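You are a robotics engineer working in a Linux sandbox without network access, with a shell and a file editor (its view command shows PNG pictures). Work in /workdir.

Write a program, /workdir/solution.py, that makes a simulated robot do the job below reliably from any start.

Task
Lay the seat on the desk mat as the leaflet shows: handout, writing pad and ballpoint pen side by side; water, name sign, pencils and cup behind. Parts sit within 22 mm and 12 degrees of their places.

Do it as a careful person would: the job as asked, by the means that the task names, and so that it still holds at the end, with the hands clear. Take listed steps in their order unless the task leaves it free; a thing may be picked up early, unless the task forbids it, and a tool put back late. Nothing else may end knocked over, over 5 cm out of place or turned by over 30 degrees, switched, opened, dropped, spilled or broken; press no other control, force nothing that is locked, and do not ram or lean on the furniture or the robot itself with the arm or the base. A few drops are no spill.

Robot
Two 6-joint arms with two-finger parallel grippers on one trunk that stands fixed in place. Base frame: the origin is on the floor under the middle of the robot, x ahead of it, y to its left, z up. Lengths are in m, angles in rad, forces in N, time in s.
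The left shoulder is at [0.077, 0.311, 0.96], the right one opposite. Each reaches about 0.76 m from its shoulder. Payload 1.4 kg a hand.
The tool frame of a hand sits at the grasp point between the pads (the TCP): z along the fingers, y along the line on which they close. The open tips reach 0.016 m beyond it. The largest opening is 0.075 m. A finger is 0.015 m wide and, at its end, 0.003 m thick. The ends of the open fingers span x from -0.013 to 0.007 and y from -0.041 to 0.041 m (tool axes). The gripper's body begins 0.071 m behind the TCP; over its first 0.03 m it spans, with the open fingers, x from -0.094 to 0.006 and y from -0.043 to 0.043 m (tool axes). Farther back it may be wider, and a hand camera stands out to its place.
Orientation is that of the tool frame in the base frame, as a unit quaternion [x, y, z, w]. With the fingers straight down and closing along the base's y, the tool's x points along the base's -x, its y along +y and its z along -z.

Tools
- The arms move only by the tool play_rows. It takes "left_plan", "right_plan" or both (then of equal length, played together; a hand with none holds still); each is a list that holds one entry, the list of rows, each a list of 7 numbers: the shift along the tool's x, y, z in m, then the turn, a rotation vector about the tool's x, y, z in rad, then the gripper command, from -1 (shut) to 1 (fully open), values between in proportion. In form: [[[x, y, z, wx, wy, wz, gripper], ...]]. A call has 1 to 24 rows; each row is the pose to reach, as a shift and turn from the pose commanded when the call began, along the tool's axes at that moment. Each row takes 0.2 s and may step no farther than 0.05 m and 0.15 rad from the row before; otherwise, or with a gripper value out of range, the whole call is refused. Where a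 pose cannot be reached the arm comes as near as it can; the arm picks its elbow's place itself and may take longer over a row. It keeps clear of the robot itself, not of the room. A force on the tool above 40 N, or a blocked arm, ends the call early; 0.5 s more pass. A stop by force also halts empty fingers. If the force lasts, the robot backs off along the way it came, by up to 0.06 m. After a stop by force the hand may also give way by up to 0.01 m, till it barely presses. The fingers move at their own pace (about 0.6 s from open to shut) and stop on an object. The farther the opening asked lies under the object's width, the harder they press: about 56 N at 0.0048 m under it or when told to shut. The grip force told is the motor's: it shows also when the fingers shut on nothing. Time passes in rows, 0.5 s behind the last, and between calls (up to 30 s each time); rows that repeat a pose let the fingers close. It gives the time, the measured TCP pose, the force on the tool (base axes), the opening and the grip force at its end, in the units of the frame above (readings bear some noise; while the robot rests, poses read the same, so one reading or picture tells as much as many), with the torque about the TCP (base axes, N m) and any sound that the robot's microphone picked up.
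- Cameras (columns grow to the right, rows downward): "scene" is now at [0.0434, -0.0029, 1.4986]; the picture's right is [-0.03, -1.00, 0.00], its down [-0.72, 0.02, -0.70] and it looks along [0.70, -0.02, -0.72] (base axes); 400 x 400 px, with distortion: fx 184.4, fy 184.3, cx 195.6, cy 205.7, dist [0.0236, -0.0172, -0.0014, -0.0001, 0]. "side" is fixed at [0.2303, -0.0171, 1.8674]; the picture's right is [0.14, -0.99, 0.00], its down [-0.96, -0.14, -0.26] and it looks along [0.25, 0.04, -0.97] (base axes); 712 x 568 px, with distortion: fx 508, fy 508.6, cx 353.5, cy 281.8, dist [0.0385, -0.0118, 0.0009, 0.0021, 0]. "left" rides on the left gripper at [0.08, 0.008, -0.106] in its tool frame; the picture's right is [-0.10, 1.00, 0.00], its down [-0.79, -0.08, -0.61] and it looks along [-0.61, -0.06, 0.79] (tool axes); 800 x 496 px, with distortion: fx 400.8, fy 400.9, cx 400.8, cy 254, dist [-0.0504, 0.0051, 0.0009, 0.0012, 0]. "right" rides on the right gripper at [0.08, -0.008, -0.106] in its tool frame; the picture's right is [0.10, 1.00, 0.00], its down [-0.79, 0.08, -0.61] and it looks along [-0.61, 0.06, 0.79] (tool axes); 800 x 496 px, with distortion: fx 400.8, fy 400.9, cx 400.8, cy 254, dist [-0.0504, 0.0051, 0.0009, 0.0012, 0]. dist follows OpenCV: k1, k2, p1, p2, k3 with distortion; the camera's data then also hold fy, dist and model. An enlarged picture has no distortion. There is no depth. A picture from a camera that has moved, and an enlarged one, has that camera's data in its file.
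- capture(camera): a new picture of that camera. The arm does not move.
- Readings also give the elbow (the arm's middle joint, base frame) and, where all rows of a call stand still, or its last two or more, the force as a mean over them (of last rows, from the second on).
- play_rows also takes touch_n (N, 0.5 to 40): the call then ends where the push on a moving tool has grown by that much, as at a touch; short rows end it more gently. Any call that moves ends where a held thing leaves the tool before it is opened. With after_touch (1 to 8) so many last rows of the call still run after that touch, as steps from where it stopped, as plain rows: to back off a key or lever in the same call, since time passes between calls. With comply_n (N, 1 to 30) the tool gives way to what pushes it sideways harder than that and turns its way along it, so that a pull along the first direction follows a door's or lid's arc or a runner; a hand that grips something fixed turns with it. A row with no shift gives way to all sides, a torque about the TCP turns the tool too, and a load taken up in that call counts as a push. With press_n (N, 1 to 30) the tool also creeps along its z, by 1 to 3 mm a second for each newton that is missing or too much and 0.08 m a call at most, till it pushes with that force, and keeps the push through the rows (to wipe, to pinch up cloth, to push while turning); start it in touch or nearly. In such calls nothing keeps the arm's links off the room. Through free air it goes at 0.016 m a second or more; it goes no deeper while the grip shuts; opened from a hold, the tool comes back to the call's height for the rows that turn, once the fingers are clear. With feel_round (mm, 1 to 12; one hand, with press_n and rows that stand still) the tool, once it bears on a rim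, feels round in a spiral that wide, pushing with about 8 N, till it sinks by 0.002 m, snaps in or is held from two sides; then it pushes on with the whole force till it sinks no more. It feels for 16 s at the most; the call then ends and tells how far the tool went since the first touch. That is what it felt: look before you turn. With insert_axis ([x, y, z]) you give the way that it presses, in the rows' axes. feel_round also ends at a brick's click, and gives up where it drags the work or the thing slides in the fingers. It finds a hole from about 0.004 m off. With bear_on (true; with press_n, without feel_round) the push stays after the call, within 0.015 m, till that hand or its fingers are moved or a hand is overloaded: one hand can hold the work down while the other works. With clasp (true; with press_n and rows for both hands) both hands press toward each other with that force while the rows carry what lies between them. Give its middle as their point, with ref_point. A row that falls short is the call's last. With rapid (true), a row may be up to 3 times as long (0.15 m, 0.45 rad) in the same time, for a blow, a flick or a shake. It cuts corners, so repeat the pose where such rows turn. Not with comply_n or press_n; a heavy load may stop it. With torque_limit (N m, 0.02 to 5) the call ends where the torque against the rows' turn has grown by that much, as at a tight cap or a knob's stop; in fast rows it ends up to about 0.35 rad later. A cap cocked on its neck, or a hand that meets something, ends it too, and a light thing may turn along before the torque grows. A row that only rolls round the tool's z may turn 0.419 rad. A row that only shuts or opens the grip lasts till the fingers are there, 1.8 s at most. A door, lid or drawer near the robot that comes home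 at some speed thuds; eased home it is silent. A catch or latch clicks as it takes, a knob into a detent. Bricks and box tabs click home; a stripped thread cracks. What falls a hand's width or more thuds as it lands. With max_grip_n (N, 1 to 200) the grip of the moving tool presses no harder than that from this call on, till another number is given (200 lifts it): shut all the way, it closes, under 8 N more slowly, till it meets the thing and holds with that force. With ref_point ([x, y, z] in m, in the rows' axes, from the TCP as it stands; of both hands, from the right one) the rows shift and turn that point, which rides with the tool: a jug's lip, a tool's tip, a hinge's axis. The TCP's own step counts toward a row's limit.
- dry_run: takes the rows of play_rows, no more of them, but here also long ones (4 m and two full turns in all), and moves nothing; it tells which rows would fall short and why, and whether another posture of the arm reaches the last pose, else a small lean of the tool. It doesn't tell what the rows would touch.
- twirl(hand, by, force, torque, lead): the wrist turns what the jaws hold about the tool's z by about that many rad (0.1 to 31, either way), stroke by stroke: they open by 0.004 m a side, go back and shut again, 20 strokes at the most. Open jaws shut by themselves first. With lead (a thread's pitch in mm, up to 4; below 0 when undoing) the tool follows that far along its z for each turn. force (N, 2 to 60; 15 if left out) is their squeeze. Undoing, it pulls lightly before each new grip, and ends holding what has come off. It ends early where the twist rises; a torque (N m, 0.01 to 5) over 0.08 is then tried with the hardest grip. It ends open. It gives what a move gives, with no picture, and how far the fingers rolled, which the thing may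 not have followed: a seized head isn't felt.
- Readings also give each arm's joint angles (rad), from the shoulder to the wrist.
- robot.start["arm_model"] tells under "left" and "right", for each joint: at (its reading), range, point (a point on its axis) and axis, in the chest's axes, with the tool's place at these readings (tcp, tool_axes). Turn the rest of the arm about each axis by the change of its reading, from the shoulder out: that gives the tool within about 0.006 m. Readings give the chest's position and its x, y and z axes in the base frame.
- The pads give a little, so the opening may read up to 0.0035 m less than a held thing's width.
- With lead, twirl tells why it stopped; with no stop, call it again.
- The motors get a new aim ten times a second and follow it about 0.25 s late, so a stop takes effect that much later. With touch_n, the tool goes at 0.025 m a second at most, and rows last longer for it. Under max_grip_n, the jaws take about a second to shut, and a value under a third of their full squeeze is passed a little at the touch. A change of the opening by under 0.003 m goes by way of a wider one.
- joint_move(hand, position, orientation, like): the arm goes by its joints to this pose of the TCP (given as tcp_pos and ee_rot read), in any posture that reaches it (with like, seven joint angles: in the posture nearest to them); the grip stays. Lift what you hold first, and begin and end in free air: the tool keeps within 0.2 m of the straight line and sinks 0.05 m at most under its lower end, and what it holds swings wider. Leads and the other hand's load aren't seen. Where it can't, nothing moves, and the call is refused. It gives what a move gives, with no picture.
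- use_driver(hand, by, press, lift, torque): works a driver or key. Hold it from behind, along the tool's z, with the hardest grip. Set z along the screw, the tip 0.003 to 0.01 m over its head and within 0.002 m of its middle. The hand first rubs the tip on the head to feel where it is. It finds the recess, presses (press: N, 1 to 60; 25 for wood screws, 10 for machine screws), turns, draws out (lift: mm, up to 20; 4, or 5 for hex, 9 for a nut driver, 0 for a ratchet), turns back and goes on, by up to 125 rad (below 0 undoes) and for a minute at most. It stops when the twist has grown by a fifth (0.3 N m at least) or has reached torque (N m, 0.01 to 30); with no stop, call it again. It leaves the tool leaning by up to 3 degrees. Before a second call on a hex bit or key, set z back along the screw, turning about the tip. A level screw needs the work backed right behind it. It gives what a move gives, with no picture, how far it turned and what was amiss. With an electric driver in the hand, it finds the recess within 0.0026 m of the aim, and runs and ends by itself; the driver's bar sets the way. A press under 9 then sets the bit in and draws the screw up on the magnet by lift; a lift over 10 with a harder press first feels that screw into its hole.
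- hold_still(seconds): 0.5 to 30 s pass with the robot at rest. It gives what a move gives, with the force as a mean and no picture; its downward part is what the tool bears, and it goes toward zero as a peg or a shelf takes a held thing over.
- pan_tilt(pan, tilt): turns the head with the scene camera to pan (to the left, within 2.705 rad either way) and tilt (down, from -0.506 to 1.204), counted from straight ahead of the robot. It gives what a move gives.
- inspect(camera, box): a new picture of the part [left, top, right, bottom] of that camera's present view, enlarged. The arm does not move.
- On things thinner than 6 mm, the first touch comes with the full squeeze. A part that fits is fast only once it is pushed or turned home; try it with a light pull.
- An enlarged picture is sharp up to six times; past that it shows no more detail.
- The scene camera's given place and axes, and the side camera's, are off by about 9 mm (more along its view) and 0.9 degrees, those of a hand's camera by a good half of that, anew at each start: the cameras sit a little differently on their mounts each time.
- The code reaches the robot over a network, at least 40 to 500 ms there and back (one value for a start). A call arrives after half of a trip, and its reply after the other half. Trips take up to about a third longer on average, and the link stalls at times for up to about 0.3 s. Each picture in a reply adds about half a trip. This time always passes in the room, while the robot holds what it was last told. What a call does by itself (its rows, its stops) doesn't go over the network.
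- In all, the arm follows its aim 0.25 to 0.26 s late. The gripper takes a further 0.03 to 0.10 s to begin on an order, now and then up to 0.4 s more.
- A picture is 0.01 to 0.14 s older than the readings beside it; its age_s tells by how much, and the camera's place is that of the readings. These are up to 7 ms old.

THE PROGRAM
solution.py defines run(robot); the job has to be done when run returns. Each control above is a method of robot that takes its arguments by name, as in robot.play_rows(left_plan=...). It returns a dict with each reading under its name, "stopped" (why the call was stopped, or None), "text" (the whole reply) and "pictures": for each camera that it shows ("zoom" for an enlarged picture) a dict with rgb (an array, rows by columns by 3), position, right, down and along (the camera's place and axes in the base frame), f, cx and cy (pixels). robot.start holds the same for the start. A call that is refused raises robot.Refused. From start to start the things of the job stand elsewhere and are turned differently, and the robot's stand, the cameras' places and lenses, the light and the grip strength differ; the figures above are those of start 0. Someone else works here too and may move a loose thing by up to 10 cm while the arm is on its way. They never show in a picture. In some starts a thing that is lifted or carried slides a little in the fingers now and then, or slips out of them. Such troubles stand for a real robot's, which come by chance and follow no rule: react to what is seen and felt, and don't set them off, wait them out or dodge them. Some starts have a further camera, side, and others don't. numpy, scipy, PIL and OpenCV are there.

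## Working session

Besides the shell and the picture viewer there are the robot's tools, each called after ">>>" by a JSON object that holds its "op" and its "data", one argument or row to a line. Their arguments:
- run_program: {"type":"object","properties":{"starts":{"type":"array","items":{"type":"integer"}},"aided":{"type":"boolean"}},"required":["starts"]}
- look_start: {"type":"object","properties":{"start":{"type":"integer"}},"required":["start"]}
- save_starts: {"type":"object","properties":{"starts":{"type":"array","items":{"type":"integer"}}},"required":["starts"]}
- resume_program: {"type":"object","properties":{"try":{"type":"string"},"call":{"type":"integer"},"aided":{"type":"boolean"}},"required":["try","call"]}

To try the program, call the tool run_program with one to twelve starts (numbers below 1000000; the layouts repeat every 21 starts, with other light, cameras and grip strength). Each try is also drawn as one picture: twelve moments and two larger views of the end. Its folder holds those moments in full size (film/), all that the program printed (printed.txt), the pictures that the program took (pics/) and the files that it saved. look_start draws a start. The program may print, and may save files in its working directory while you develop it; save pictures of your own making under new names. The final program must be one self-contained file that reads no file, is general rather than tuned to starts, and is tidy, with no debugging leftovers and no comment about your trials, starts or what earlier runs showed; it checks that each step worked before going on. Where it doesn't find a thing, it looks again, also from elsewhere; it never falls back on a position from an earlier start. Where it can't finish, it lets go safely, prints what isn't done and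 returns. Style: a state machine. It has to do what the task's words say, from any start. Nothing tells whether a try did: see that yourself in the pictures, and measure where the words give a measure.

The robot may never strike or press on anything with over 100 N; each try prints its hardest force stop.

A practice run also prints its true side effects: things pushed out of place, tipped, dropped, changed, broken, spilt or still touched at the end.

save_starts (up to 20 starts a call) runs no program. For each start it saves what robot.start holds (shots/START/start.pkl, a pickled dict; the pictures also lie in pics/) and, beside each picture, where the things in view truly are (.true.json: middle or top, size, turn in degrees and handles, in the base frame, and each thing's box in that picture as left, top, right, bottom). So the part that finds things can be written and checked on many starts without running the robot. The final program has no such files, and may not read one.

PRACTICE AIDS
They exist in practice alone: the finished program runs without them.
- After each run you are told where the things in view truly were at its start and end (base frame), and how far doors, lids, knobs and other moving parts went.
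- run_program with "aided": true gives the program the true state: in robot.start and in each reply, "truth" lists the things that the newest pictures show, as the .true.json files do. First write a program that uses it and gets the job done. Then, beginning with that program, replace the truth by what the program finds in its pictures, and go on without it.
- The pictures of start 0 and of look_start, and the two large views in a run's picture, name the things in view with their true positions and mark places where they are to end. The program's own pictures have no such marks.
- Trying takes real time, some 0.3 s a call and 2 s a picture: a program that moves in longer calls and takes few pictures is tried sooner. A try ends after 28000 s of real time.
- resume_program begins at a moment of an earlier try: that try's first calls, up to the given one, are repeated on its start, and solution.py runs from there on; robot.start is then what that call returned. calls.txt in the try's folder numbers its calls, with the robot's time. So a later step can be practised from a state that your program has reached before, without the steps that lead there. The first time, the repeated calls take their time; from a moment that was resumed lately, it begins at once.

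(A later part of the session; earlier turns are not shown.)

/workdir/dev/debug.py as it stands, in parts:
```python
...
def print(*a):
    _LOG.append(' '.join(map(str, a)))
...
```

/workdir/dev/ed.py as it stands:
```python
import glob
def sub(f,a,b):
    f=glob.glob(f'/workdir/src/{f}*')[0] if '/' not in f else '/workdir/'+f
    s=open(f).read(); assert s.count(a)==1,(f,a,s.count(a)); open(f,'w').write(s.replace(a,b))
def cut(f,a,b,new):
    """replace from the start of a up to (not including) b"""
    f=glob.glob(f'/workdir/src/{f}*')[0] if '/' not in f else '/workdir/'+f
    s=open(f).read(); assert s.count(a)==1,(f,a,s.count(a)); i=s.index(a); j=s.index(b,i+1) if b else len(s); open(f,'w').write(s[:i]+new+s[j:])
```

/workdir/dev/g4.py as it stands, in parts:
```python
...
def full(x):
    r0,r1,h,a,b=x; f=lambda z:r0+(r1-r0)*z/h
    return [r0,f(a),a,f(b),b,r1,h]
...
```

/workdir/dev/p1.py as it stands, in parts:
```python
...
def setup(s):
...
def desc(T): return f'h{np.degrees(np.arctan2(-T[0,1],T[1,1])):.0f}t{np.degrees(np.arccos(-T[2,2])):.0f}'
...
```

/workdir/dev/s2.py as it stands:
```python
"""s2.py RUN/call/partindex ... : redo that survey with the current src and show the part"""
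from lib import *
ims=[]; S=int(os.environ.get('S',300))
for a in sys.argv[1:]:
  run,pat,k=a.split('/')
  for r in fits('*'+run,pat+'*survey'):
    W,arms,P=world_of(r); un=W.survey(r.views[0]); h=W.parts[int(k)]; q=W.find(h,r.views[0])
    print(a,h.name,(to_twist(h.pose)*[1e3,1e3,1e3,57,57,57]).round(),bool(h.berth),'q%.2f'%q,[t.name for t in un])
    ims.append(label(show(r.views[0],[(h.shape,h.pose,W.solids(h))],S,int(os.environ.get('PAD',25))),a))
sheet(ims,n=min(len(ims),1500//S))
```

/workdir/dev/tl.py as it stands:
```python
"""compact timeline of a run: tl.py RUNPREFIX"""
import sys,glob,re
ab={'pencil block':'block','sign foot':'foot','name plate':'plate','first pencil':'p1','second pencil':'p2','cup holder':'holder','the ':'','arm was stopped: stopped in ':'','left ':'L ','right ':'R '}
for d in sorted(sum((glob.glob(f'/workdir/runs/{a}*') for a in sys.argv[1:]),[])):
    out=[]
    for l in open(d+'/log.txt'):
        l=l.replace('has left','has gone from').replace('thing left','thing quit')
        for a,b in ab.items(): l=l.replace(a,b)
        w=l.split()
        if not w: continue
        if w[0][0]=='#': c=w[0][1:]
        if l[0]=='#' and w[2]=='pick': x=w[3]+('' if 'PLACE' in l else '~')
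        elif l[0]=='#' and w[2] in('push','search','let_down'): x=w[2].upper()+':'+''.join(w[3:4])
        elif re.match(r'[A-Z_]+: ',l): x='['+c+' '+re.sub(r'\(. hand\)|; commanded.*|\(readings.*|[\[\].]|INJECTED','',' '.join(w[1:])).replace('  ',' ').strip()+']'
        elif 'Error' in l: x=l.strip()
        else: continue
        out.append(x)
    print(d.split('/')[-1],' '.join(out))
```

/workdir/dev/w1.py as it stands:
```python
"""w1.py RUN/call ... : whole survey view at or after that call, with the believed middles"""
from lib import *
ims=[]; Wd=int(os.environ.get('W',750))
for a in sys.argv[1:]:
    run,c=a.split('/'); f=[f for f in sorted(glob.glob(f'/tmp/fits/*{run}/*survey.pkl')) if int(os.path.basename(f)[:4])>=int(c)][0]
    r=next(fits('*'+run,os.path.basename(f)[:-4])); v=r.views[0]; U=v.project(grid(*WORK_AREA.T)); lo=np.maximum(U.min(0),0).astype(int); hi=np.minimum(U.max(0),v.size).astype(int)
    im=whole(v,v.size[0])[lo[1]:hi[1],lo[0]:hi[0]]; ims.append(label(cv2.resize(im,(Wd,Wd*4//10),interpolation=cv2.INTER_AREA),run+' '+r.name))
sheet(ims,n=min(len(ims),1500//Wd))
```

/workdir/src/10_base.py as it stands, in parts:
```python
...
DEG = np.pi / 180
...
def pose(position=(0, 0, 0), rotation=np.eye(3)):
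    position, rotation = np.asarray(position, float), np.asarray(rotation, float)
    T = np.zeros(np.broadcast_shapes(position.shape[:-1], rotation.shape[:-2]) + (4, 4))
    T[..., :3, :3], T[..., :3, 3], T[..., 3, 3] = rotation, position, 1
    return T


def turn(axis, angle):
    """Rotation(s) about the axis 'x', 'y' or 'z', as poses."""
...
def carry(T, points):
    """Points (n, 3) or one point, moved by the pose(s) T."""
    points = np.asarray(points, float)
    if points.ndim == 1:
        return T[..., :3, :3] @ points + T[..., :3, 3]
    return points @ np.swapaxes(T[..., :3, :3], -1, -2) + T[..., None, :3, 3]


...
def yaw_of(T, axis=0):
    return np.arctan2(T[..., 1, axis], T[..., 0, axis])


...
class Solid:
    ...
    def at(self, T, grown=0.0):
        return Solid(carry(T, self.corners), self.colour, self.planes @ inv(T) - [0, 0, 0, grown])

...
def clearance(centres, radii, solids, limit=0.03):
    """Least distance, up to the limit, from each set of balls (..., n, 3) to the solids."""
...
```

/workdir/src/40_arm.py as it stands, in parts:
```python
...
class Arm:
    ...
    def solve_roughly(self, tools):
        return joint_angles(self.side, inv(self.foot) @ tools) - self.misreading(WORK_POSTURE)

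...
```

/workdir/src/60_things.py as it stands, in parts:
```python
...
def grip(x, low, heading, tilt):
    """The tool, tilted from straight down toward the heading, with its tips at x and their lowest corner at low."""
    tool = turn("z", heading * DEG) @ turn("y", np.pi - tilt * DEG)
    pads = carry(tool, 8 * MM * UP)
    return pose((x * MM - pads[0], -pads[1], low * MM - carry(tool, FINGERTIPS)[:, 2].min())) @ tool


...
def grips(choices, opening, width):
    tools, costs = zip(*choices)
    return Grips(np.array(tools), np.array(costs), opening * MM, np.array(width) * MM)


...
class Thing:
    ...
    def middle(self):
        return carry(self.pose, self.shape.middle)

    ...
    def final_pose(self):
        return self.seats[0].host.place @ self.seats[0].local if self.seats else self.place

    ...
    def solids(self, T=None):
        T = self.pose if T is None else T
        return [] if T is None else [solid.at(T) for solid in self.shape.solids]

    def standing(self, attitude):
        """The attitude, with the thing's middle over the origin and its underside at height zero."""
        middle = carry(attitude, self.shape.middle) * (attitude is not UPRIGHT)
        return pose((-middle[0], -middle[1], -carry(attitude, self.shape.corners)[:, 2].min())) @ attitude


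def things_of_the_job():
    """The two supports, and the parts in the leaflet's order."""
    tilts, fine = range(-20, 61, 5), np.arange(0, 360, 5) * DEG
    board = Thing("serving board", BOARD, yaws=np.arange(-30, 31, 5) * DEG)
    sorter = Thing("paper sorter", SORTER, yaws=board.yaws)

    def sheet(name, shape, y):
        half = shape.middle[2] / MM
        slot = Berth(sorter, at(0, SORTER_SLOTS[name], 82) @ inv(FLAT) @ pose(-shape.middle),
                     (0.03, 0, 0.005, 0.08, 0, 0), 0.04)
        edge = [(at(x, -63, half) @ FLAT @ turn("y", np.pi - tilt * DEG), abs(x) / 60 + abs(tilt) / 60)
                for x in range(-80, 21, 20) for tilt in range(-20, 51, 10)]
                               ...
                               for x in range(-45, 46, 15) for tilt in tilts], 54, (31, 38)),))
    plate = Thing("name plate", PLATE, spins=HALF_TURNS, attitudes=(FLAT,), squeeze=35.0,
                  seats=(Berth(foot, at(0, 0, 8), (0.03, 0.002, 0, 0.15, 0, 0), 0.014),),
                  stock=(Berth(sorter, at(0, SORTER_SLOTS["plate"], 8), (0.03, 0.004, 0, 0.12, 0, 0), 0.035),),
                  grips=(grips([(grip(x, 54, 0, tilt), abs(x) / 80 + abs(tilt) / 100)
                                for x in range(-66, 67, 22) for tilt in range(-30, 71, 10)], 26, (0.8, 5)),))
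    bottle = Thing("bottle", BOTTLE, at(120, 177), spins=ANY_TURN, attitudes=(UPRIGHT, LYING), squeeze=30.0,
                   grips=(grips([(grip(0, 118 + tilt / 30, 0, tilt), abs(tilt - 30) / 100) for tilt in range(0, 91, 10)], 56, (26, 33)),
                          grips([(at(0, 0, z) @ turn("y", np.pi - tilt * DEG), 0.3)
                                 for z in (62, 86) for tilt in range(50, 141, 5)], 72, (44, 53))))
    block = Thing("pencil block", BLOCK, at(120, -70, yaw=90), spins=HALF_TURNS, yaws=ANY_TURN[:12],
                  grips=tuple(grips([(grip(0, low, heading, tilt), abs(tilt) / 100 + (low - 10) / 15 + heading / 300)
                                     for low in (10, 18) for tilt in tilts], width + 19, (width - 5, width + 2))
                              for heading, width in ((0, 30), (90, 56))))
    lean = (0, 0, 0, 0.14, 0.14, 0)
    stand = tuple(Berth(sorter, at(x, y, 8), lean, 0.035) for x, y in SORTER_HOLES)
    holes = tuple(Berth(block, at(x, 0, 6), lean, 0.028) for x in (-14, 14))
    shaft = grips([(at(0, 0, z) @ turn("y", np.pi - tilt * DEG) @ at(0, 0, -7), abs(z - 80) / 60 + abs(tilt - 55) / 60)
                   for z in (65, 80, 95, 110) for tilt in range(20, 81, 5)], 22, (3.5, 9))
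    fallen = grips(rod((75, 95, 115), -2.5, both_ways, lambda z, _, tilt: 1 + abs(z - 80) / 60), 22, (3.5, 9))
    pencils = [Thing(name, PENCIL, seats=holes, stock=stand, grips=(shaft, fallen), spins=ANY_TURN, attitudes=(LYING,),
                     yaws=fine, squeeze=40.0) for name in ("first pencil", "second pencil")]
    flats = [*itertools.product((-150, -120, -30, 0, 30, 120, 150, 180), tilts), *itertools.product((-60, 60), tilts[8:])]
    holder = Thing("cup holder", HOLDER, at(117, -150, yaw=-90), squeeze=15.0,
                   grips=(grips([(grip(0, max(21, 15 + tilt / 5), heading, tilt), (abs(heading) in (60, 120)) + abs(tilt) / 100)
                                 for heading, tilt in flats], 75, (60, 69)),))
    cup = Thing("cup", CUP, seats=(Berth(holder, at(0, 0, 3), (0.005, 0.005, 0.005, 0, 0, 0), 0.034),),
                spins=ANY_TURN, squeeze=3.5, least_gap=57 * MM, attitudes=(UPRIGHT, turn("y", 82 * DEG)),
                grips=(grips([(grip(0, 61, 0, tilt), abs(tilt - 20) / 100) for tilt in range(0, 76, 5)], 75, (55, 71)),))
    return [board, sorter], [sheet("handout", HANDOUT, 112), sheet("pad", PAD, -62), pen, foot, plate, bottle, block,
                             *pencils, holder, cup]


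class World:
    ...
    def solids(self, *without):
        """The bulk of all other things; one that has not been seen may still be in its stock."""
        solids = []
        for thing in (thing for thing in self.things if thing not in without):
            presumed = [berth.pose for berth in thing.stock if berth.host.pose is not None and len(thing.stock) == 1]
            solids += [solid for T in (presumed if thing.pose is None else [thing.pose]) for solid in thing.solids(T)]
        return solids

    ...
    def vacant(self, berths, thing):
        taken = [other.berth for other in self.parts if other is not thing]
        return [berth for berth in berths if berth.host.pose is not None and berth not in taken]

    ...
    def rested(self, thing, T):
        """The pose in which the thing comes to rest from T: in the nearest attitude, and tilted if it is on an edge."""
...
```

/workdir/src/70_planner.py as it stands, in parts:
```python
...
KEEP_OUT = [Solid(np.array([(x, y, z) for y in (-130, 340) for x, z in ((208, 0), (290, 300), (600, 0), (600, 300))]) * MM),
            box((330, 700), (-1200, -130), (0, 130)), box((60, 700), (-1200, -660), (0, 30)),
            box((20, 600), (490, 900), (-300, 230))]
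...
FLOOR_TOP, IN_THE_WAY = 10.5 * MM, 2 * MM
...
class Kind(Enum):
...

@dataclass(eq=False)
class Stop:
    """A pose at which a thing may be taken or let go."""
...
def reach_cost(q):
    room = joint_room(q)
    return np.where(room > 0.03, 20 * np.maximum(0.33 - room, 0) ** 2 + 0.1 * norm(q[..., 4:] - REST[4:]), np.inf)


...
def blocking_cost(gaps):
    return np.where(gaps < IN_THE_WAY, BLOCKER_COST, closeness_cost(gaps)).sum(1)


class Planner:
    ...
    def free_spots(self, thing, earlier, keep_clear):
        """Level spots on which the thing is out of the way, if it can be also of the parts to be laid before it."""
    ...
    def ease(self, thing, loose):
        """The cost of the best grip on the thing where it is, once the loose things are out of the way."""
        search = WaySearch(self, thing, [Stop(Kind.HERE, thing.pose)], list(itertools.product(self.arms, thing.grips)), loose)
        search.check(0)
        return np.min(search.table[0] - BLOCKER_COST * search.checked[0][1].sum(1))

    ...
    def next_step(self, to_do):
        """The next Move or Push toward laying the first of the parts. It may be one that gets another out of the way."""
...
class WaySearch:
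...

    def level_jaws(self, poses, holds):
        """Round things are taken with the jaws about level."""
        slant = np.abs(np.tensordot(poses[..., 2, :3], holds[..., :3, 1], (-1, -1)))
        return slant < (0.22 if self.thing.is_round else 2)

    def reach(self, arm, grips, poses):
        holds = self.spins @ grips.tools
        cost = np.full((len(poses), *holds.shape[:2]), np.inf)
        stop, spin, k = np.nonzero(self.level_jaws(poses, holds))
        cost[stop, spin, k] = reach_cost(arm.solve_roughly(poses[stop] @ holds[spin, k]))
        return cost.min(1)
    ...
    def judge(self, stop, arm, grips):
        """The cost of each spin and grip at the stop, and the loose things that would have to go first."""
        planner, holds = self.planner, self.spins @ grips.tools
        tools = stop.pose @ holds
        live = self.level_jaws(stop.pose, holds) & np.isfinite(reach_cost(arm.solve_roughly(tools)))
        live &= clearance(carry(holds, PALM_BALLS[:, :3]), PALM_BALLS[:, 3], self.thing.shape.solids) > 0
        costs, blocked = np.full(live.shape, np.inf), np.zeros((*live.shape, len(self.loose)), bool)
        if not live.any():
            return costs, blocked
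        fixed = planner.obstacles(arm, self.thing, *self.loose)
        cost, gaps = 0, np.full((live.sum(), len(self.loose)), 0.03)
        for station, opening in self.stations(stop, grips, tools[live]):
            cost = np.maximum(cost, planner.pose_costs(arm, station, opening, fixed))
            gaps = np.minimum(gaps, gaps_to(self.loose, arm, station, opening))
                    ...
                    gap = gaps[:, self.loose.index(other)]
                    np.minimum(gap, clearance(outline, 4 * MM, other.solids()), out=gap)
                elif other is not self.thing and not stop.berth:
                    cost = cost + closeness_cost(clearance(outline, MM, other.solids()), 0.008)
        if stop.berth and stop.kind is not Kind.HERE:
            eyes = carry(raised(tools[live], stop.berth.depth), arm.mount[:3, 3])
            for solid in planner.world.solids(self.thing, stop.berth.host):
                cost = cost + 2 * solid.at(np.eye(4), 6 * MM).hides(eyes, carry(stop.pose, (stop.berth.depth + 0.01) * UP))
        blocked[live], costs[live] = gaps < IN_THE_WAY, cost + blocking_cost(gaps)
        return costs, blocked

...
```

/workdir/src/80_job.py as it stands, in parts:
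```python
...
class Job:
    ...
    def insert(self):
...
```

```bash
cd /workdir && cat src/30_vision.py
```

```text
# ---------------------------------------------------------------- fitting shapes to pictures

TABLE_GREY = 150.0
BLACK_LEVEL = 12.0


def colour_match(pixels, colours):
    """How well (0 to 1) pixels of a View lie within the ranges of these colour numbers."""
    red, green, blue = np.moveaxis(pixels, -1, 0)
    ranges = COLOUR_RANGES[colours]
    miss = 0
    for k, (value, soft) in enumerate((((red + green + blue) / 3, 0.25), (red - green, 0.06), (blue - green, 0.06))):
        miss = np.maximum(miss, np.maximum(ranges[..., k, 0] - value, value - ranges[..., k, 1]) / soft)
    return np.nan_to_num(np.clip(1 - miss, 0, 1))


class View:
    """A picture with its camera's pose in the world; pixels are logarithms of the colour over the table's."""

    def __init__(self, picture, camera, table_colour=TABLE_GREY, blockers=()):
        balanced = picture["rgb"] * np.float32(TABLE_GREY / table_colour)
        self.image = np.log((balanced + BLACK_LEVEL) / (TABLE_GREY + BLACK_LEVEL)).astype(np.float32)
        self.camera, self.blockers = camera, list(blockers)
        self.focal = np.array([picture["f"], picture.get("fy", picture["f"])])
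        self.centre = np.array([picture["cx"], picture["cy"]]) - 0.5
        self.dist = np.array(picture.get("dist", np.zeros(5)), float)
        self.size = np.array(self.image.shape[1::-1])

    @property
    def eye(self):
        return self.camera[:3, 3]

    def project(self, points):
        local = (points - self.eye) @ self.camera[:3, :3]
        depth = np.maximum(local[..., 2], 1e-3)
        x, y = local[..., 0] / depth, local[..., 1] / depth
        if self.dist.any():
            k1, k2, p1, p2, k3 = self.dist
            x, y = np.clip(x, -4, 4), np.clip(y, -4, 4)
            r = np.minimum(x * x + y * y, 2.5)
            scale = 1 + r * (k1 + r * (k2 + r * k3))
            x, y = (x * scale + 2 * p1 * x * y + p2 * (r + 2 * x * x),
                    y * scale + 2 * p2 * x * y + p1 * (r + 2 * y * y))
        return np.stack([x, y], -1) * self.focal + self.centre

    def sample(self, pixels):
        """Colours at pixels (..., 2); NaN outside the picture."""
        flat = pixels.reshape(-1, 2).astype(np.float32)
        rows = np.pad(flat, ((0, 1024 - len(flat) % 1024), (0, 0))).reshape(-1, 1024, 2)
        values = cv2.remap(self.image, rows, None, cv2.INTER_LINEAR, borderValue=(np.nan,) * 3)
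        return values.reshape(-1, 3)[:len(flat)].reshape(pixels.shape[:-1] + (3,))

    def without(self, solids):
        """The view with these solids painted out."""
        covered = np.zeros(self.image.shape[:2], np.uint8)
        for solid in solids:
            corners = np.clip(self.project(solid.corners), -5000, 5000).astype(np.int32)
            cv2.fillConvexPoly(covered, cv2.convexHull(corners), 1)
        view = copy.copy(self)
        view.image = np.where(covered[..., None], np.float32(np.nan), self.image)
        return view

    def sees(self, points, solids=()):
        pixels = self.project(points)
        seen = np.all((pixels > 3) & (pixels < self.size - 4), axis=1)
        for solid in itertools.chain(self.blockers, solids):
            seen[seen] = ~solid.hides(points[seen], self.eye)
        return seen


class Outline:
    """The edge points of a shape that a view shows, and the picture's edges across them."""

    def __init__(self, shape, T, view, others):
        to_eye = carry(inv(T), view.eye) - shape.edge
        front_a, front_b = (np.sum(to_eye * face, 1) > 0 for face in (shape.face_a, shape.face_b))
        chosen = np.flatnonzero((front_a != front_b) | (front_a & shape.sharp))
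        for skin in shape.skins:
            chosen = chosen[~skin.hides(shape.edge[chosen], carry(inv(T), view.eye))]
        self.possible = len(chosen)
        chosen = chosen[view.sees(carry(T, shape.edge[chosen]), others)]
        self.view, self.local, self.contrast = view, shape.edge[chosen], shape.contrast
        self.rim = (front_a != front_b)[chosen]
        self.colour = np.where(self.rim, shape.edge_colour[chosen], 0)
        self.points = carry(T, self.local)
        self.pixels = view.project(self.points)
        self.scale = view.focal[0] / np.maximum((self.points - view.eye) @ view.camera[:3, 2], 0.02)
        self.along = unit(view.project(carry(T, self.local + 1e-4 * shape.tangent[chosen])) - self.pixels)
        outward = view.project(carry(T, self.local + 1e-4 * (shape.face_a + shape.face_b)[chosen])) - self.pixels
        normal = self.along[:, ::-1] * [1, -1]
        self.normal = normal * np.where(np.sum(normal * outward, 1) < 0, -1, 1)[:, None]

    def strength(self, reach):
        """Edge strength at the offsets -reach..reach (pixels), less where the colour inside is wrong."""
        steps = np.arange(-reach - 3, reach + 4)
        lines = self.pixels[:, None] + self.normal[:, None] * steps[:, None]
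        profile = sum(self.view.sample(lines + side * self.along[:, None]) for side in (-1.5, 0, 1.5)) / 3
        change = np.nan_to_num(norm(profile[:, 4:-2] - profile[:, 2:-4]))
        match = colour_match(profile, self.colour[:, None])
        inside = np.maximum(match[:, :-6], match[:, 1:-5])
        lasting = np.nan_to_num(norm(profile[:, 6:] - profile[:, :-6]))
        return np.minimum(change, 0.2 * change + lasting), 0.3 + inside * (0.7 - 0.3 * match[:, 6:])

    def spill(self):
        return colour_match(self.view.sample(self.pixels + 3 * self.normal), self.colour)[self.colour > 0]

    def slopes(self, frame):
        """Pixels that each point moves across its edge for a twist of the shape in this frame."""
        moved = carry(frame @ from_twist(1e-5 * np.eye(6)) @ inv(frame), self.points)
        return np.sum((self.view.project(moved) - self.pixels) * self.normal, -1).T / 1e-5

    def nearest_edges(self, width):
        """Offset (pixels) and contrast of the likeliest edge near each point."""
        width = np.maximum(width * self.scale, 1.5)
        reach = int(min(2 * width.max(), 30)) + 1
        change, fitting = self.strength(reach)
        before, peak, after = change[:, :-2], change[:, 1:-1], change[:, 2:]
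        steps = np.arange(1 - reach, reach)
        merit = ((peak >= before) & (peak > after)) * peak / (peak + 2 * self.contrast) * fitting[:, 1:-1]
        best = np.argmax(merit * np.exp(-0.5 * (steps / width[:, None]) ** 2), 1)
        at = np.arange(len(best)), best
        fine = 0.5 * (before[at] - after[at]) / np.minimum(before[at] - 2 * peak[at] + after[at], -1e-6)
        return steps[best] + np.clip(fine, -0.5, 0.5), np.where(merit[at] > 0, peak[at] * fitting[:, 1:-1][at], 0)


@dataclass
class Fit:
    pose: np.ndarray
    edges: float = 0.0      # share of the visible outline that lies on an edge of the picture
    colour: float = 0.0     # share of the visible surface that has the right colour
    seen: float = 0.0       # share of the edges that nothing hides
    spill: float = 0.0      # share of the visible outline beyond which the thing's colour goes on
    information: np.ndarray = None

    @property
    def quality(self):
        return self.edges * np.sqrt(self.colour) * min(1.0, self.seen / 0.25)

    @property
    def merit(self):
        """Tells the better of two fits that lie close together."""
        return self.quality - 0.6 * self.spill


def best_twist(outlines, frame, search):
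    """The twist, on a grid within +-search, that lays the outlines on the most edges."""
    counts = np.where(search > 0, {1: 81, 2: 41, 3: 21}.get(np.count_nonzero(search), 11), 1)
    twists = grid(*[np.linspace(-half, half, count) for half, count in zip(search, counts)])
    score = 0
    for outline in outlines:
        slopes = outline.slopes(frame)
        travel = np.abs(slopes) * search
        reach = int(min(travel.sum(1).max(), 150)) + 2
        change, fitting = outline.strength(reach)
        merit = change ** 2 / (change ** 2 + outline.contrast ** 2) * fitting * np.where(outline.rim, 1, 0.5)[:, None]
        blur = 2 * int(np.median(travel.max(1)) / counts.max() + 0.5) + 1
        merit = uniform_filter1d(maximum_filter1d(merit, blur, axis=1), blur + 2, axis=1)
        merit[:, [0, -1]] = 0
        some = np.arange(0, len(merit), len(merit) // 300 + 1)
        offsets = np.clip(np.rint(twists @ slopes[some].T).astype(int) + reach, 0, 2 * reach)
        score = score + merit[some, offsets].mean(1)
    return twists[np.argmax(score - 0.01 * norm(twists / np.maximum(search, 1e-9)) ** 2)]


def surface_match(shape, T, views, others):
    """How well the visible surface has its colours; each colour counts alike unless little of it shows."""
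    shown, matched = np.zeros((2, len(COLOURS)))
    for view in views:
        facing = np.sum(unit(carry(inv(T), view.eye) - shape.spot) * shape.spot_normal, 1) - 0.2
        chosen = np.flatnonzero((facing > 0) & (shape.spot_colour > 0))
        chosen = chosen[view.sees(carry(T, shape.spot[chosen]), [skin.at(T) for skin in shape.skins] + others)]
        colours = shape.spot_colour[chosen]
        match = colour_match(view.sample(view.project(carry(T, shape.spot[chosen]))), colours)
        np.add.at(shown, colours, facing[chosen])
        np.add.at(matched, colours, facing[chosen] * match)
    return float((np.sum(matched / (shown + 5)) + 0.05) / (np.sum(shown / (shown + 5)) + 0.1))


def fit_shape(shape, T, views, others, frame, search, sigma):
    """Fit a shape near pose T to the views' edges.

    search and sigma are twists in the given frame: how far to look, and how far the pose may give afterwards.
    """
    search, sigma = np.asarray(search, float), np.asarray(sigma, float)
    given = np.zeros(6)
    for width in ([None] if search.any() else []) + [2 * MM, 1.2 * MM, 0.7 * MM, 0.5 * MM]:
        outlines = [Outline(shape, T, view, others) for view in views]
        seen = max(len(outline.points) / max(outline.possible, 1) for outline in outlines)
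        outlines = [outline for outline in outlines if outline.rim.sum() >= 8]
        if not outlines:
            return Fit(T)
        if width is None:
            step = best_twist(outlines, frame, search)
        else:
            slopes = np.vstack([outline.slopes(frame) for outline in outlines])
            offset, contrast = np.hstack([outline.nearest_edges(width) for outline in outlines])
            scale = np.hstack([outline.scale for outline in outlines])
            step = np.zeros(6)
            for _ in range(5):
                miss = (offset - slopes @ step) / np.maximum(0.6 * width * scale, 0.6)
                weight = contrast ** 2 / (contrast ** 2 + 0.6 * shape.contrast ** 2) / (1 + miss ** 2) ** 2
                information = slopes.T * weight @ slopes
                step = np.linalg.solve(information + np.diag(sigma ** -2.0),
                                       slopes.T @ (weight * offset) - given / sigma ** 2)
            given += step
        T = rigid(frame @ from_twist(step) @ inv(frame) @ T)
        frame = frame @ from_twist(step)
    on_edge = (np.abs(offset - slopes @ step) < np.maximum(MM * scale, 1.6)) * np.clip(2 * contrast / shape.contrast, 0, 1)
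    edges = np.average(on_edge, weights=np.hstack([outline.rim / (outline.rim.sum() + 30) for outline in outlines]))
    spill = np.hstack([0, *(outline.spill() for outline in outlines)]).mean()
    return Fit(T, float(edges), surface_match(shape, T, views, others), seen, spill, information)


def fit_in_hand(shape, T, views, others, tool, search, sigma):
    """Fit a held shape. It may have slid or swung between the fingers, but it takes a clearly better fit to say so."""
    best = fit_shape(shape, T, views, others, tool, np.zeros(6), sigma)
    for swing in (0, -0.35, 0.35, -0.7, 0.7):
        fit = fit_shape(shape, tool @ turn("y", swing) @ inv(tool) @ T, views, others, tool, search, sigma)
        if fit.merit > best.merit + (0.03 if len(views) > 1 else 0.07) and (fit.quality > SURE or not swing):
            best = fit
        if best.quality > FOUND:
            break
    if shape is PENCIL:     # only its end tells where it is along its length
        for slid in best.pose @ pose(np.outer([0, -0.01, 0.01, -0.02, -0.03], UP)):
            fit = fit_shape(shape, slid, views, others, slid, (0, 0, 0.006, 0, 0, 0), sigma)
            if fit.merit > best.merit + 0.04:
                best = fit
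    return best


def likely_poses(shape, attitude, yaws, view, lookalikes, area, count=6):
    """The poses on the table, in this attitude, at which the picture has the shape's edges and colours, and others round it."""
    key = carry(attitude, shape.spot[shape.spot_colour == shape.key].mean(0))
    view, busy = view.without(lookalikes), copy.copy(view)
    busy.image = cv2.morphologyEx(cv2.blur(np.nan_to_num(busy.image), (3, 3)), cv2.MORPH_GRADIENT, np.ones((7, 7), np.uint8))
    step = 12 * MM if shape.radius > 0.1 else 4 * MM
    seeds = grid(*[np.arange(low, high, step) for low, high in zip(*area[:, :2])], [key[2]])
    if len(seeds) * len(yaws) > 50000:
        seeds = seeds[colour_match(view.sample(view.project(seeds)), shape.key) > 0.7]
    seeds = seeds[view.sees(seeds)]
    if not len(seeds):
        return []
    seeds = seeds[::len(seeds) * len(yaws) // 50000 + 1]
    groups = [np.flatnonzero(shape.spot_colour == colour) for colour in set(shape.spot_colour) - {0}]
    groups = [group[::len(group) // 50 + 1] for group in groups]
    corners, edges = carry(attitude, shape.corners), carry(attitude, shape.edge[::len(shape.edge) // 40 + 1]) - key
    outward = unit(ring(1, 0, 24))
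    sides = ConvexHull(corners[:, :2] - key[:2]).equations
    reach = ((7 * MM - sides[:, 2]) / np.maximum(outward[:, :2] @ sides[:, :2].T, 1e-9)).min(1)
    probes = [(carry(attitude, shape.spot[group]) - key, shape.spot_normal[group] @ attitude[:3, :3].T,
               shape.spot_colour[group], 1 / len(groups)) for group in groups]
    probes.append((outward * reach[:, None] - key[2] * UP, unit(outward * corners[:, 2].max() + 0.012 * UP),
                   shape.key, -0.4))
    scores, to_eye = np.zeros((len(yaws), len(seeds))), unit(view.eye - seeds)
    for score, R in zip(scores, turn("z", yaws)):
        for points, normals, colours, weight in probes:
            facing = to_eye @ carry(R, normals).T > 0.2
            match = colour_match(view.sample(view.project(seeds[:, None] + carry(R, points))), colours)
            score += weight * np.sum(match * facing, 1) / np.maximum(facing.sum(1), 1)
        changes = np.nan_to_num(busy.sample(view.project(seeds[:, None] + carry(R, edges)))).max(-1)
        score += 0.3 * np.clip(changes / shape.contrast - 0.4, 0, 1).mean(1)
    poses = []
    while len(poses) < count and scores.max() > 0.38:
        yaw, seed = np.unravel_index(scores.argmax(), scores.shape)
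        poses.append(pose(seeds[seed]) @ turn("z", yaws[yaw]) @ pose(-key) @ attitude)
        scores[np.ix_(np.cos(yaws - yaws[yaw]) > 0.9, norm(seeds - seeds[seed]) < 0.014 + 0.1 * shape.radius)] = 0
    return poses


def turned_to_handle(T, view, others):
    """The holder's pose, turned to where its handle shows. The outline, being mostly round, tells little of that."""
    def blueness(view, points):
        return view.sample(view.project(points)) @ [-1, 0, 1]

    yaws = np.arange(0, 360, 2) * DEG
    points = carry(T @ turn("z", yaws), HANDLE_LINE).reshape(-1, 3)
    body = max(np.median(np.nan_to_num(blueness(view, carry(T, HOLDER.spot)))), 0.3)
    likeness = np.nan_to_num(np.clip(blueness(view.without([HOLDER.skins[0].at(T)]), points) / body - 0.55, -0.15, 0.3))
    score = (likeness * view.sees(points, others)).reshape(len(yaws), -1).sum(1) + 0.1 * np.exp(-8 * np.sin(yaws / 2))
    return T @ turn("z", yaws[uniform_filter1d(score, 3, mode="wrap").argmax()])


def mat_border(offset):
    """Points all round the mat, this far outside its edge."""
    half = MAT.skins[0].high
    t = np.linspace(-0.95, 0.95, 24)
    sides = [np.c_[np.full(24, s * (half[0] + offset)), t * half[1]] for s in (-1, 1)]
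    sides += [np.c_[t * half[0], np.full(24, s * (half[1] + offset))] for s in (-1, 1)]
    return np.c_[np.vstack(sides), np.full(96, half[2])]


def likeliest_mat(view, poses, offset):
    """The one of the poses at which the picture is dark inside the mat's edge and light outside."""
    inside, outside = (view.sample(view.project(carry(poses, mat_border(side * offset)))).mean(-1) for side in (-1, 1))
    return poses[np.argmax(np.nan_to_num(np.clip(outside - inside, -0.2, 0.6)).sum(1))]


def locate_camera(view, others, slack):
    """Correct the view's camera pose, which may be turned by up to slack, on the mat's edges."""
    plain = copy.copy(view)     # without the mat's thin light seam, which would pass for its edge
    opened = cv2.morphologyEx(np.nan_to_num(view.image, nan=9), cv2.MORPH_OPEN, np.ones((5, 5), np.uint8))
    plain.image = opened + 0 * view.image
    guess = np.eye(4)
    if slack > 2 * DEG:
        angles = np.arange(-slack, slack, 1.1 * DEG)
        twists = grid([0], [0], [0], angles, angles, angles)
        guess = likeliest_mat(view, view.camera @ from_twist(twists) @ inv(view.camera), 14 * MM)
    for search in ([0, 0, 0.012, 0.02, 0.02, 0.02], np.zeros(6)):
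        fit = fit_shape(MAT, guess, [plain], others, view.camera, search, [0.008] * 3 + [0.02] * 3)
        guess = fit.pose
    view.camera = inv(fit.pose) @ view.camera
    return fit


def table_colour(picture, camera):
    """The table's red, green and blue round the mat."""
    view = View(picture, camera)
    samples = view.sample(view.project(mat_border(15 * MM)))
    samples = samples[np.isfinite(samples[:, 0])]
    samples = samples[samples.mean(1) >= np.percentile(samples.mean(1), 30)]
    return np.exp(np.median(samples, 0)) * (TABLE_GREY + BLACK_LEVEL) - BLACK_LEVEL


def stated_camera(picture):
    axes = np.stack([picture["right"], picture["down"], picture["along"]], 1)
    return pose(picture["position"], Rotation.from_matrix(axes).as_matrix())


def stitch(tiles):
    """One picture from enlarged pictures of the same camera."""
    focal = tiles[0]["f"]
    boxes = np.array([(np.array([0, 0, *tile["rgb"].shape[1::-1]]) - [tile["cx"], tile["cy"]] * 2) * focal / tile["f"]
                      for tile in tiles])
    corner = boxes[:, :2].min(0)
    width, height = np.ceil(boxes[:, 2:].max(0) - corner).astype(int)
    whole = np.full((height, width, 3), np.nan, np.float32)
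    for tile, place in zip(tiles, boxes):
        scale = focal / tile["f"]
        warp = np.c_[scale * np.eye(2), place[:2] - corner + (scale - 1) / 2]
        part = cv2.warpAffine(tile["rgb"].astype(np.float32), warp, (width, height), borderValue=(np.nan,) * 3)
        np.copyto(whole, part, where=np.isfinite(part))
    return {"rgb": whole, "f": focal, "cx": -corner[0], "cy": -corner[1]}
```

```bash
cd /workdir && W=1000 python dev/w1.py 150/539; cp pics/a.png pics/b.png; S=400 PAD=60 python dev/s2.py 150/0539/10; cp pics/a.png pics/c.png; python - <<'E'
import cv2,numpy as np
cv2.imwrite('/workdir/pics/a.png',np.hstack([cv2.imread('/workdir/pics/b.png'),cv2.imread('/workdir/pics/c.png')]))
E
```

```text
150/0539/10 cup [ 49. 154.  30.  71.  58. -82.] False q0.66 []
```

View /workdir/pics/a.png

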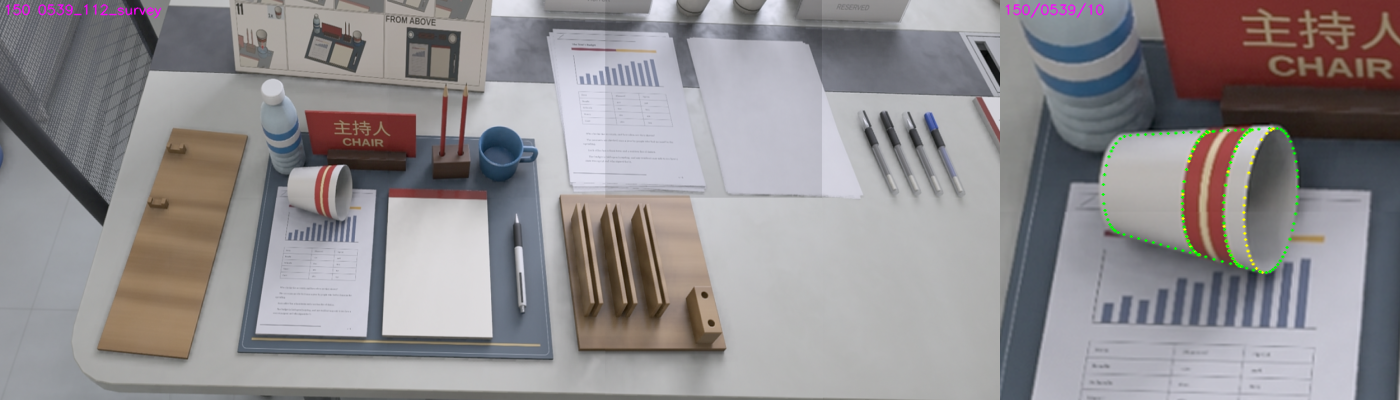

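```bash
cd /workdir && cat > dev/p4.py <<'E'
"""p4.py partindex attitudeindex [layouts]: can the planner recover the part when it lies somewhere on its way?"""
from p1 import *
k,ai=map(int,sys.argv[1:3]); rng=np.random.default_rng(k); res=[]; t0=time.time()
for s in list(map(int,sys.argv[3:])) or range(20):
  rng=np.random.default_rng(100*k+s)
  for rep in range(int(os.environ.get('N',2))):
    W,arms,P,m=setup(s); t=W.parts[k]
    for p in W.parts[:k]:
        p.berth=W.vacant(p.seats,p)[0] if p.seats else None; p.pose=p.berth.pose if p.berth else p.place
    for p in W.parts[k+1:]:
        if not p.berth and clearance(carry(p.pose,p.shape.cloud),0,W.solids(p,*W.supports))<.005:
            p.pose=min(P.free_spots(p,W.parts,[]),key=lambda x:x.cost).pose
    a,b=t.middle,t.final_pose[:3,3]
    for _ in range(200):
        c=a+(b-a)*rng.random()+rng.normal(0,.035,3)-[.03,0,0]
        T=W.rested(t,pose(c*[1,1,0])@turn('z',rng.uniform(0,7))@t.standing(t.attitudes[ai]))
        if clearance(carry(T,t.shape.edge),0,[x for x in W.solids(t)+KEEP_OUT if x.high[2]>FLOOR_TOP])>.002 and c[0]>-.17: break
    t.pose,t.berth=T,None; t.has_fallen=True; out=f'{s} {m[0]:.2f} at {(t.middle[:2]*1e3).round()} {np.degrees(yaw_of(T,2 if abs(T[2,2])<.5 else 0)):.0f}: '; ok=False
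    for it in range(7):
        mv=P.next_step(W.parts[k:])
        if not mv: break
        u=mv.thing
        if isinstance(mv,Push):
            out+=f'PUSH {desc(mv.start)} | '; ax=np.ptp(u.shape.corners,axis=0).argmax(); d=(np.arctan2(-mv.start[0,1],mv.start[1,1])-yaw_of(u.pose,ax)+np.pi/2)%np.pi-np.pi/2
            u.pose=W.rested(u,pose(u.middle+.3*(mv.end-mv.start)[:3,3])@turn('z',d)@pose(-u.middle)@u.pose); continue
        out+=f'{"" if u is t else u.name} {mv.arm.name[0]} {desc(mv.start.pose@mv.hold)}s{abs((mv.start.pose@mv.hold)[2,1])*57:.0f}>{desc(mv.end.pose@mv.hold)} | '; u.pose,u.berth=mv.end.pose,mv.end.berth
        if not u.berth: u.pose=W.rested(u,u.pose)
        if u is t and mv.end.kind is Kind.PLACE: ok=True; break
    res.append(ok)
    if not ok or os.environ.get('V'): print(out,'' if ok else 'FAIL ease %.1f'%P.ease(t,[]),flush=True)
print(t.name,sum(res),'of',len(res),round(time.time()-t0),'s')
E
export OMP_NUM_THREADS=1; (python dev/p4.py 10 1 > /tmp/a.txt; python dev/p4.py 2 0 >> /tmp/a.txt) & (python dev/p4.py 5 1 > /tmp/b.txt; python dev/p4.py 8 0 >> /tmp/b.txt); wait; cat /tmp/a.txt /tmp/b.txt | cut -c1-150
```

```text
0 0.56 at [-68. 128.] -148:  FAIL ease inf
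2 0.56 at [-129.  186.] 135:  FAIL ease inf
2 0.56 at [7. 8.] 162:  FAIL ease inf
3 0.51 at [-105.  206.] 156:  FAIL ease inf
5 0.51 at [-2. 26.] 21:  FAIL ease inf
7 0.46 at [ 15. -52.] 17:  FAIL ease inf
7 0.46 at [  68. -100.] 135:  FAIL ease inf
9 0.56 at [-82. 320.] -29:  FAIL ease inf
9 0.56 at [ 27. 118.] 61:  FAIL ease inf
10 0.56 at [38. 17.] -101:  FAIL ease inf
11 0.51 at [-17. 130.] 41:  FAIL ease inf
11 0.51 at [-29. 220.] -154:  FAIL ease inf
12 0.46 at [-38. 230.] -162:  FAIL ease inf
15 0.41 at [-78. 187.] 130:  FAIL ease inf
16 0.46 at [-49. 255.] 166:  FAIL ease inf
18 0.51 at [ -7. -37.] -99:  FAIL ease inf
cup 24 of 40 12 s
pen 40 of 40 33 s
0 0.56 at [ -11. -135.] -172:  FAIL ease inf
2 0.56 at [ 112. -196.] -160:  FAIL ease inf
2 0.56 at [  43. -226.] 170:  FAIL ease inf
5 0.51 at [ 91. -82.] -89:  FAIL ease inf
6 0.51 at [-43.  -7.] -176:  FAIL ease inf
8 0.46 at [17. 85.] 128:  FAIL ease inf
9 0.56 at [  33. -124.] 180:  FAIL ease inf
10 0.56 at [121. -76.] 17:  FAIL ease inf
11 0.51 at [ 120. -128.] -177:  FAIL ease inf
14 0.51 at [49. 53.] -118:  FAIL ease inf
16 0.46 at [100. -62.] -32:  FAIL ease inf
17 0.51 at [ 80. 141.] 41:  FAIL ease inf
17 0.51 at [ 42. -83.] 129:  FAIL ease inf
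18 0.51 at [ 90. -45.] 118:  FAIL ease inf
19 0.46 at [  59. -230.] 159:  FAIL ease inf
bottle 25 of 40 56 s
second pencil 40 of 40 80 s
```

```bash
cd /workdir && cat > /tmp/e.py <<'E'
import sys; sys.path.insert(0,'dev')
from ed import *
sub('70','''    def level_jaws(self, poses, holds):
        """Round things are taken with the jaws about level."""
        slant = np.abs(np.tensordot(poses[..., 2, :3], holds[..., :3, 1], (-1, -1)))
        return slant < (0.22 if self.thing.is_round else 2)

    def reach(self, arm, grips, poses):
        holds = self.spins @ grips.tools
        cost = np.full((len(poses), *holds.shape[:2]), np.inf)
        stop, spin, k = np.nonzero(self.level_jaws(poses, holds))
        cost[stop, spin, k] = reach_cost(''','''    def slant_cost(self, poses, holds):
        """All but sheets are best taken with the jaws level."""
        slant = np.abs(np.tensordot(poses[..., 2, :3], holds[..., :3, 1], (-1, -1))) * (not self.thing.is_sheet)
        return np.where(slant < 0.56, 8 * np.maximum(slant - 0.2, 0), np.inf)

    def reach(self, arm, grips, poses):
        holds = self.spins @ grips.tools
        cost = self.slant_cost(poses, holds)
        stop, spin, k = np.nonzero(np.isfinite(cost))
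        cost[stop, spin, k] += reach_cost(''')
sub('70','''        live = self.level_jaws(stop.pose, holds) & np.isfinite(reach_cost(arm.solve_roughly(tools)))
''','''        slants = self.slant_cost(stop.pose, holds)
        live = np.isfinite(slants + reach_cost(arm.solve_roughly(tools)))
''')
sub('70','gaps < IN_THE_WAY, cost + blocking_cost(gaps)\n','gaps < IN_THE_WAY, cost + slants[live] + blocking_cost(gaps)\n')
sub('60','''                grips=(grips([(grip(0, 61, 0, tilt), abs(tilt - 20) / 100) for tilt in range(0, 76, 5)], 75, (55, 71)),))''',
'''                grips=(grips([(grip(0, 61, 0, tilt), abs(tilt - 20) / 100) for tilt in range(0, 76, 5)]
                             + [(round_axis(56, tilt), 2) for tilt in range(50, 161, 5)], 75, (55, 71)),))''')
sub('60','''                          grips([(at(0, 0, z) @ turn("y", np.pi - tilt * DEG), 0.3)
                                 for z in (62, 86) for tilt in range(50, 141, 5)], 72, (44, 53))))''',
'''                          grips([(round_axis(z, tilt, 0), 0.3 + (z < 50) + (tilt < 50))
                                 for z in (35, 62, 86) for tilt in range(30, 156, 5)], 72, (44, 53))))''')
sub('60','''(at(0, 0, z) @ turn("y", np.pi - tilt * DEG) @ at(0, 0, -7), abs(z - 80)''','''(round_axis(z, tilt), abs(z - 80)''')
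sub('60','''@dataclass(eq=False)
class Grips:''','''def round_axis(z, tilt, short=7):
    """The tool, tilted from straight down, with its grasp point this far short of an upright axis at the height z."""
    return at(0, 0, z) @ turn("y", np.pi - tilt * DEG) @ at(0, 0, -short)


@dataclass(eq=False)
class Grips:''')
E
python /tmp/e.py; export OMP_NUM_THREADS=1; (V=1 python dev/p4.py 10 1 > /tmp/a.txt) & (python dev/p4.py 5 1 > /tmp/b.txt); wait; cat /tmp/a.txt /tmp/b.txt | cut -c1-150
```

```text
0 0.56 at [-68. 128.] -148:  l h-146t44s15>h-30t40 |  r h30t50s0>h15t50 |  
0 0.56 at [-140.  223.] -13:  l h-14t9s1>h-15t70 |  
1 0.46 at [-26.  -3.] 31:  l h28t19s15>h-15t70 |  
1 0.46 at [-133.  210.] 72:  l h72t19s1>h-0t65 |  
2 0.56 at [-129.  186.] 135:  r h131t31s28>h-15t70 |  
2 0.56 at [7. 8.] 162:  r h157t45s28>h15t45 |  
3 0.51 at [-108.  213.] -58:  l h-58t6s1>h-15t70 |  
3 0.51 at [-105.  206.] 156:  r h152t31s28>h-15t70 |  
4 0.41 at [-109.  316.] -111:  l h-111t12s0>h-15t70 |  
4 0.41 at [-19.  29.] 26:  l h24t13s10>h-15t70 |  
5 0.51 at [-104.  293.] -25:  l h-25t11s3>h60t75 |  r h60t65s0>h-0t65 |  
5 0.51 at [-2. 26.] 21:  r h22t23s8>h-135t18 |  r h-135t42s0>h30t40 |  
6 0.51 at [-142.  217.] -39:  r h-32t36s25>h15t50 |  
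6 0.51 at [-87. 121.] -164:  l h-162t44s15>h-30t40 |  r h45t40s0>h30t40 |  
7 0.46 at [ 15. -52.] 17:  r h17t23s0>h-105t23 |  r h-105t22s0>h15t60 |  
7 0.46 at [  68. -100.] 135:  r h133t39s15>h30t45 |  
8 0.46 at [-167.  335.] 34:  l h34t17s0>h-0t65 |  
8 0.46 at [ 31. -85.] 149:  r h149t42s0>h30t40 |  
9 0.56 at [-82. 320.] -29:  l h-27t16s15>h-60t75 |  r h45t55s0>h-0t55 |  
9 0.56 at [ 27. 118.] 61:  r h61t48s0>h-120t48 |  r h-118t35s15>h15t50 |  
10 0.56 at [-123.  266.] -20:  l h-17t19s15>h-15t70 |  
10 0.56 at [38. 17.] -101:  l h-94t31s28>h-15t70 |  
11 0.51 at [-17. 130.] 41:  l h37t31s28>h-15t70 |  
11 0.51 at [-29. 220.] -154:  FAIL ease inf
12 0.46 at [-38. 230.] -162:  FAIL ease inf
12 0.46 at [-26.   8.] -79:  l h-77t19s15>h-15t70 |  
13 0.46 at [  4. -74.] -74:  r h-74t22s0>h15t60 |  
13 0.46 at [-78. 237.] -139:  l h-139t18s8>h-15t70 |  
14 0.51 at [-57. 111.] -155:  l h-150t33s28>h-15t65 |  
14 0.51 at [-20. 203.] -134:  l h-132t13s8>h-15t65 |  
15 0.41 at [-82. 170.] 12:  l h12t12s0>h-15t70 |  
15 0.41 at [-78. 187.] 130:  r h130t38s0>h-120t38 |  r h-120t22s0>h15t60 |  
16 0.46 at [-49. 255.] 166:  r h162t36s28>h15t60 |  
16 0.46 at [-51. 158.] -69:  r h-69t42s0>h30t40 |  
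17 0.51 at [-102.  156.] 61:  l h61t12s0>h-15t70 |  
17 0.51 at [-109.  131.] -37:  l h-35t19s15>h-15t70 |  
18 0.51 at [39. 79.] -148:  l h-148t17s0>h-15t65 |  
18 0.51 at [ -7. -37.] -99:  r h-97t39s15>h15t45 |  
19 0.46 at [-64. 182.] 85:  l h85t12s0>h-15t70 |  
19 0.46 at [34.  4.] -156:  l h-156t12s0>h-15t70 |  
cup 38 of 40 20 s
0 0.56 at [ -11. -135.] -172:  FAIL ease inf
2 0.56 at [ 112. -196.] -160:  FAIL ease inf
2 0.56 at [  43. -226.] 170:  FAIL ease inf
6 0.51 at [-43.  -7.] -176:  FAIL ease inf
9 0.56 at [  33. -124.] 180:  FAIL ease inf
11 0.51 at [ 120. -128.] -177:  FAIL ease inf
18 0.51 at [ 90. -45.] 118:  FAIL ease inf
19 0.46 at [  59. -230.] 159:  FAIL ease inf
bottle 32 of 40 103 s
```

```bash
cd /workdir && cat > /tmp/e.py <<'E'
import sys; sys.path.insert(0,'dev')
from ed import *
sub('60','''for tilt in range(50, 161, 5)], 75''','''for tilt in all_round], 75''')
sub('60','''for z in (35, 62, 86) for tilt in range(30, 156, 5)]''','''for z in (35, 62, 86) for tilt in all_round]''')
sub('60','''    tilts, fine = range(-20, 61, 5), np.arange(0, 360, 5) * DEG
''','''    tilts, all_round, fine = range(-20, 61, 5), np.r_[-70:-20:10, 30:156:5], np.arange(0, 360, 5) * DEG
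''')
E
python /tmp/e.py; export OMP_NUM_THREADS=1; (python dev/p4.py 10 1 > /tmp/a.txt; for k in 3 6 9; do python dev/p4.py $k 0 >> /tmp/a.txt; done) & (V=1 python dev/p4.py 5 1 > /tmp/b.txt); wait; cat /tmp/a.txt | cut -c1-150;  grep -E "FAIL|of 40| -?1[67].:" /tmp/b.txt | cut -c1-150
```

```text
cup 40 of 40 22 s
sign foot 40 of 40 237 s
pencil block 40 of 40 42 s
13 0.46 at [168. -56.] -100:  FAIL ease inf
cup holder 39 of 40 23 s
0 0.56 at [ -11. -135.] -172:  r h8t42s15>h30t40 |  l h-150t40s0>h-0t50 |  
2 0.56 at [ 112. -196.] -160:  r h20t30s0>h30t30 |  l h-150t40s0>h-15t50 |  
2 0.56 at [  43. -226.] 170:  r h-10t30s0>h60t30 |  r h-120t0s0>h30t90 |  
6 0.51 at [-43.  -7.] -176:  l h4t50s0>h105t40 |  
11 0.51 at [ 120. -128.] -177:  l h3t42s15>h105t50 |  
13 0.46 at [ 41. -31.] 160:  r h160t30s0>h45t60 |  
18 0.51 at [ 90. -45.] 118:  FAIL ease inf
bottle 39 of 40 139 s
```

```bash
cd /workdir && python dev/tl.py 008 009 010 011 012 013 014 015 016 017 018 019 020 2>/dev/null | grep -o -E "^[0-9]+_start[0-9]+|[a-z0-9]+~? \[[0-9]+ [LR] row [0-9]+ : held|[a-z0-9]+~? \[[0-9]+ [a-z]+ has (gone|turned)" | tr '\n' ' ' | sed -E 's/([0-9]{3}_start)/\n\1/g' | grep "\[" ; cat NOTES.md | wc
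```

```text
     27     668    4373
```

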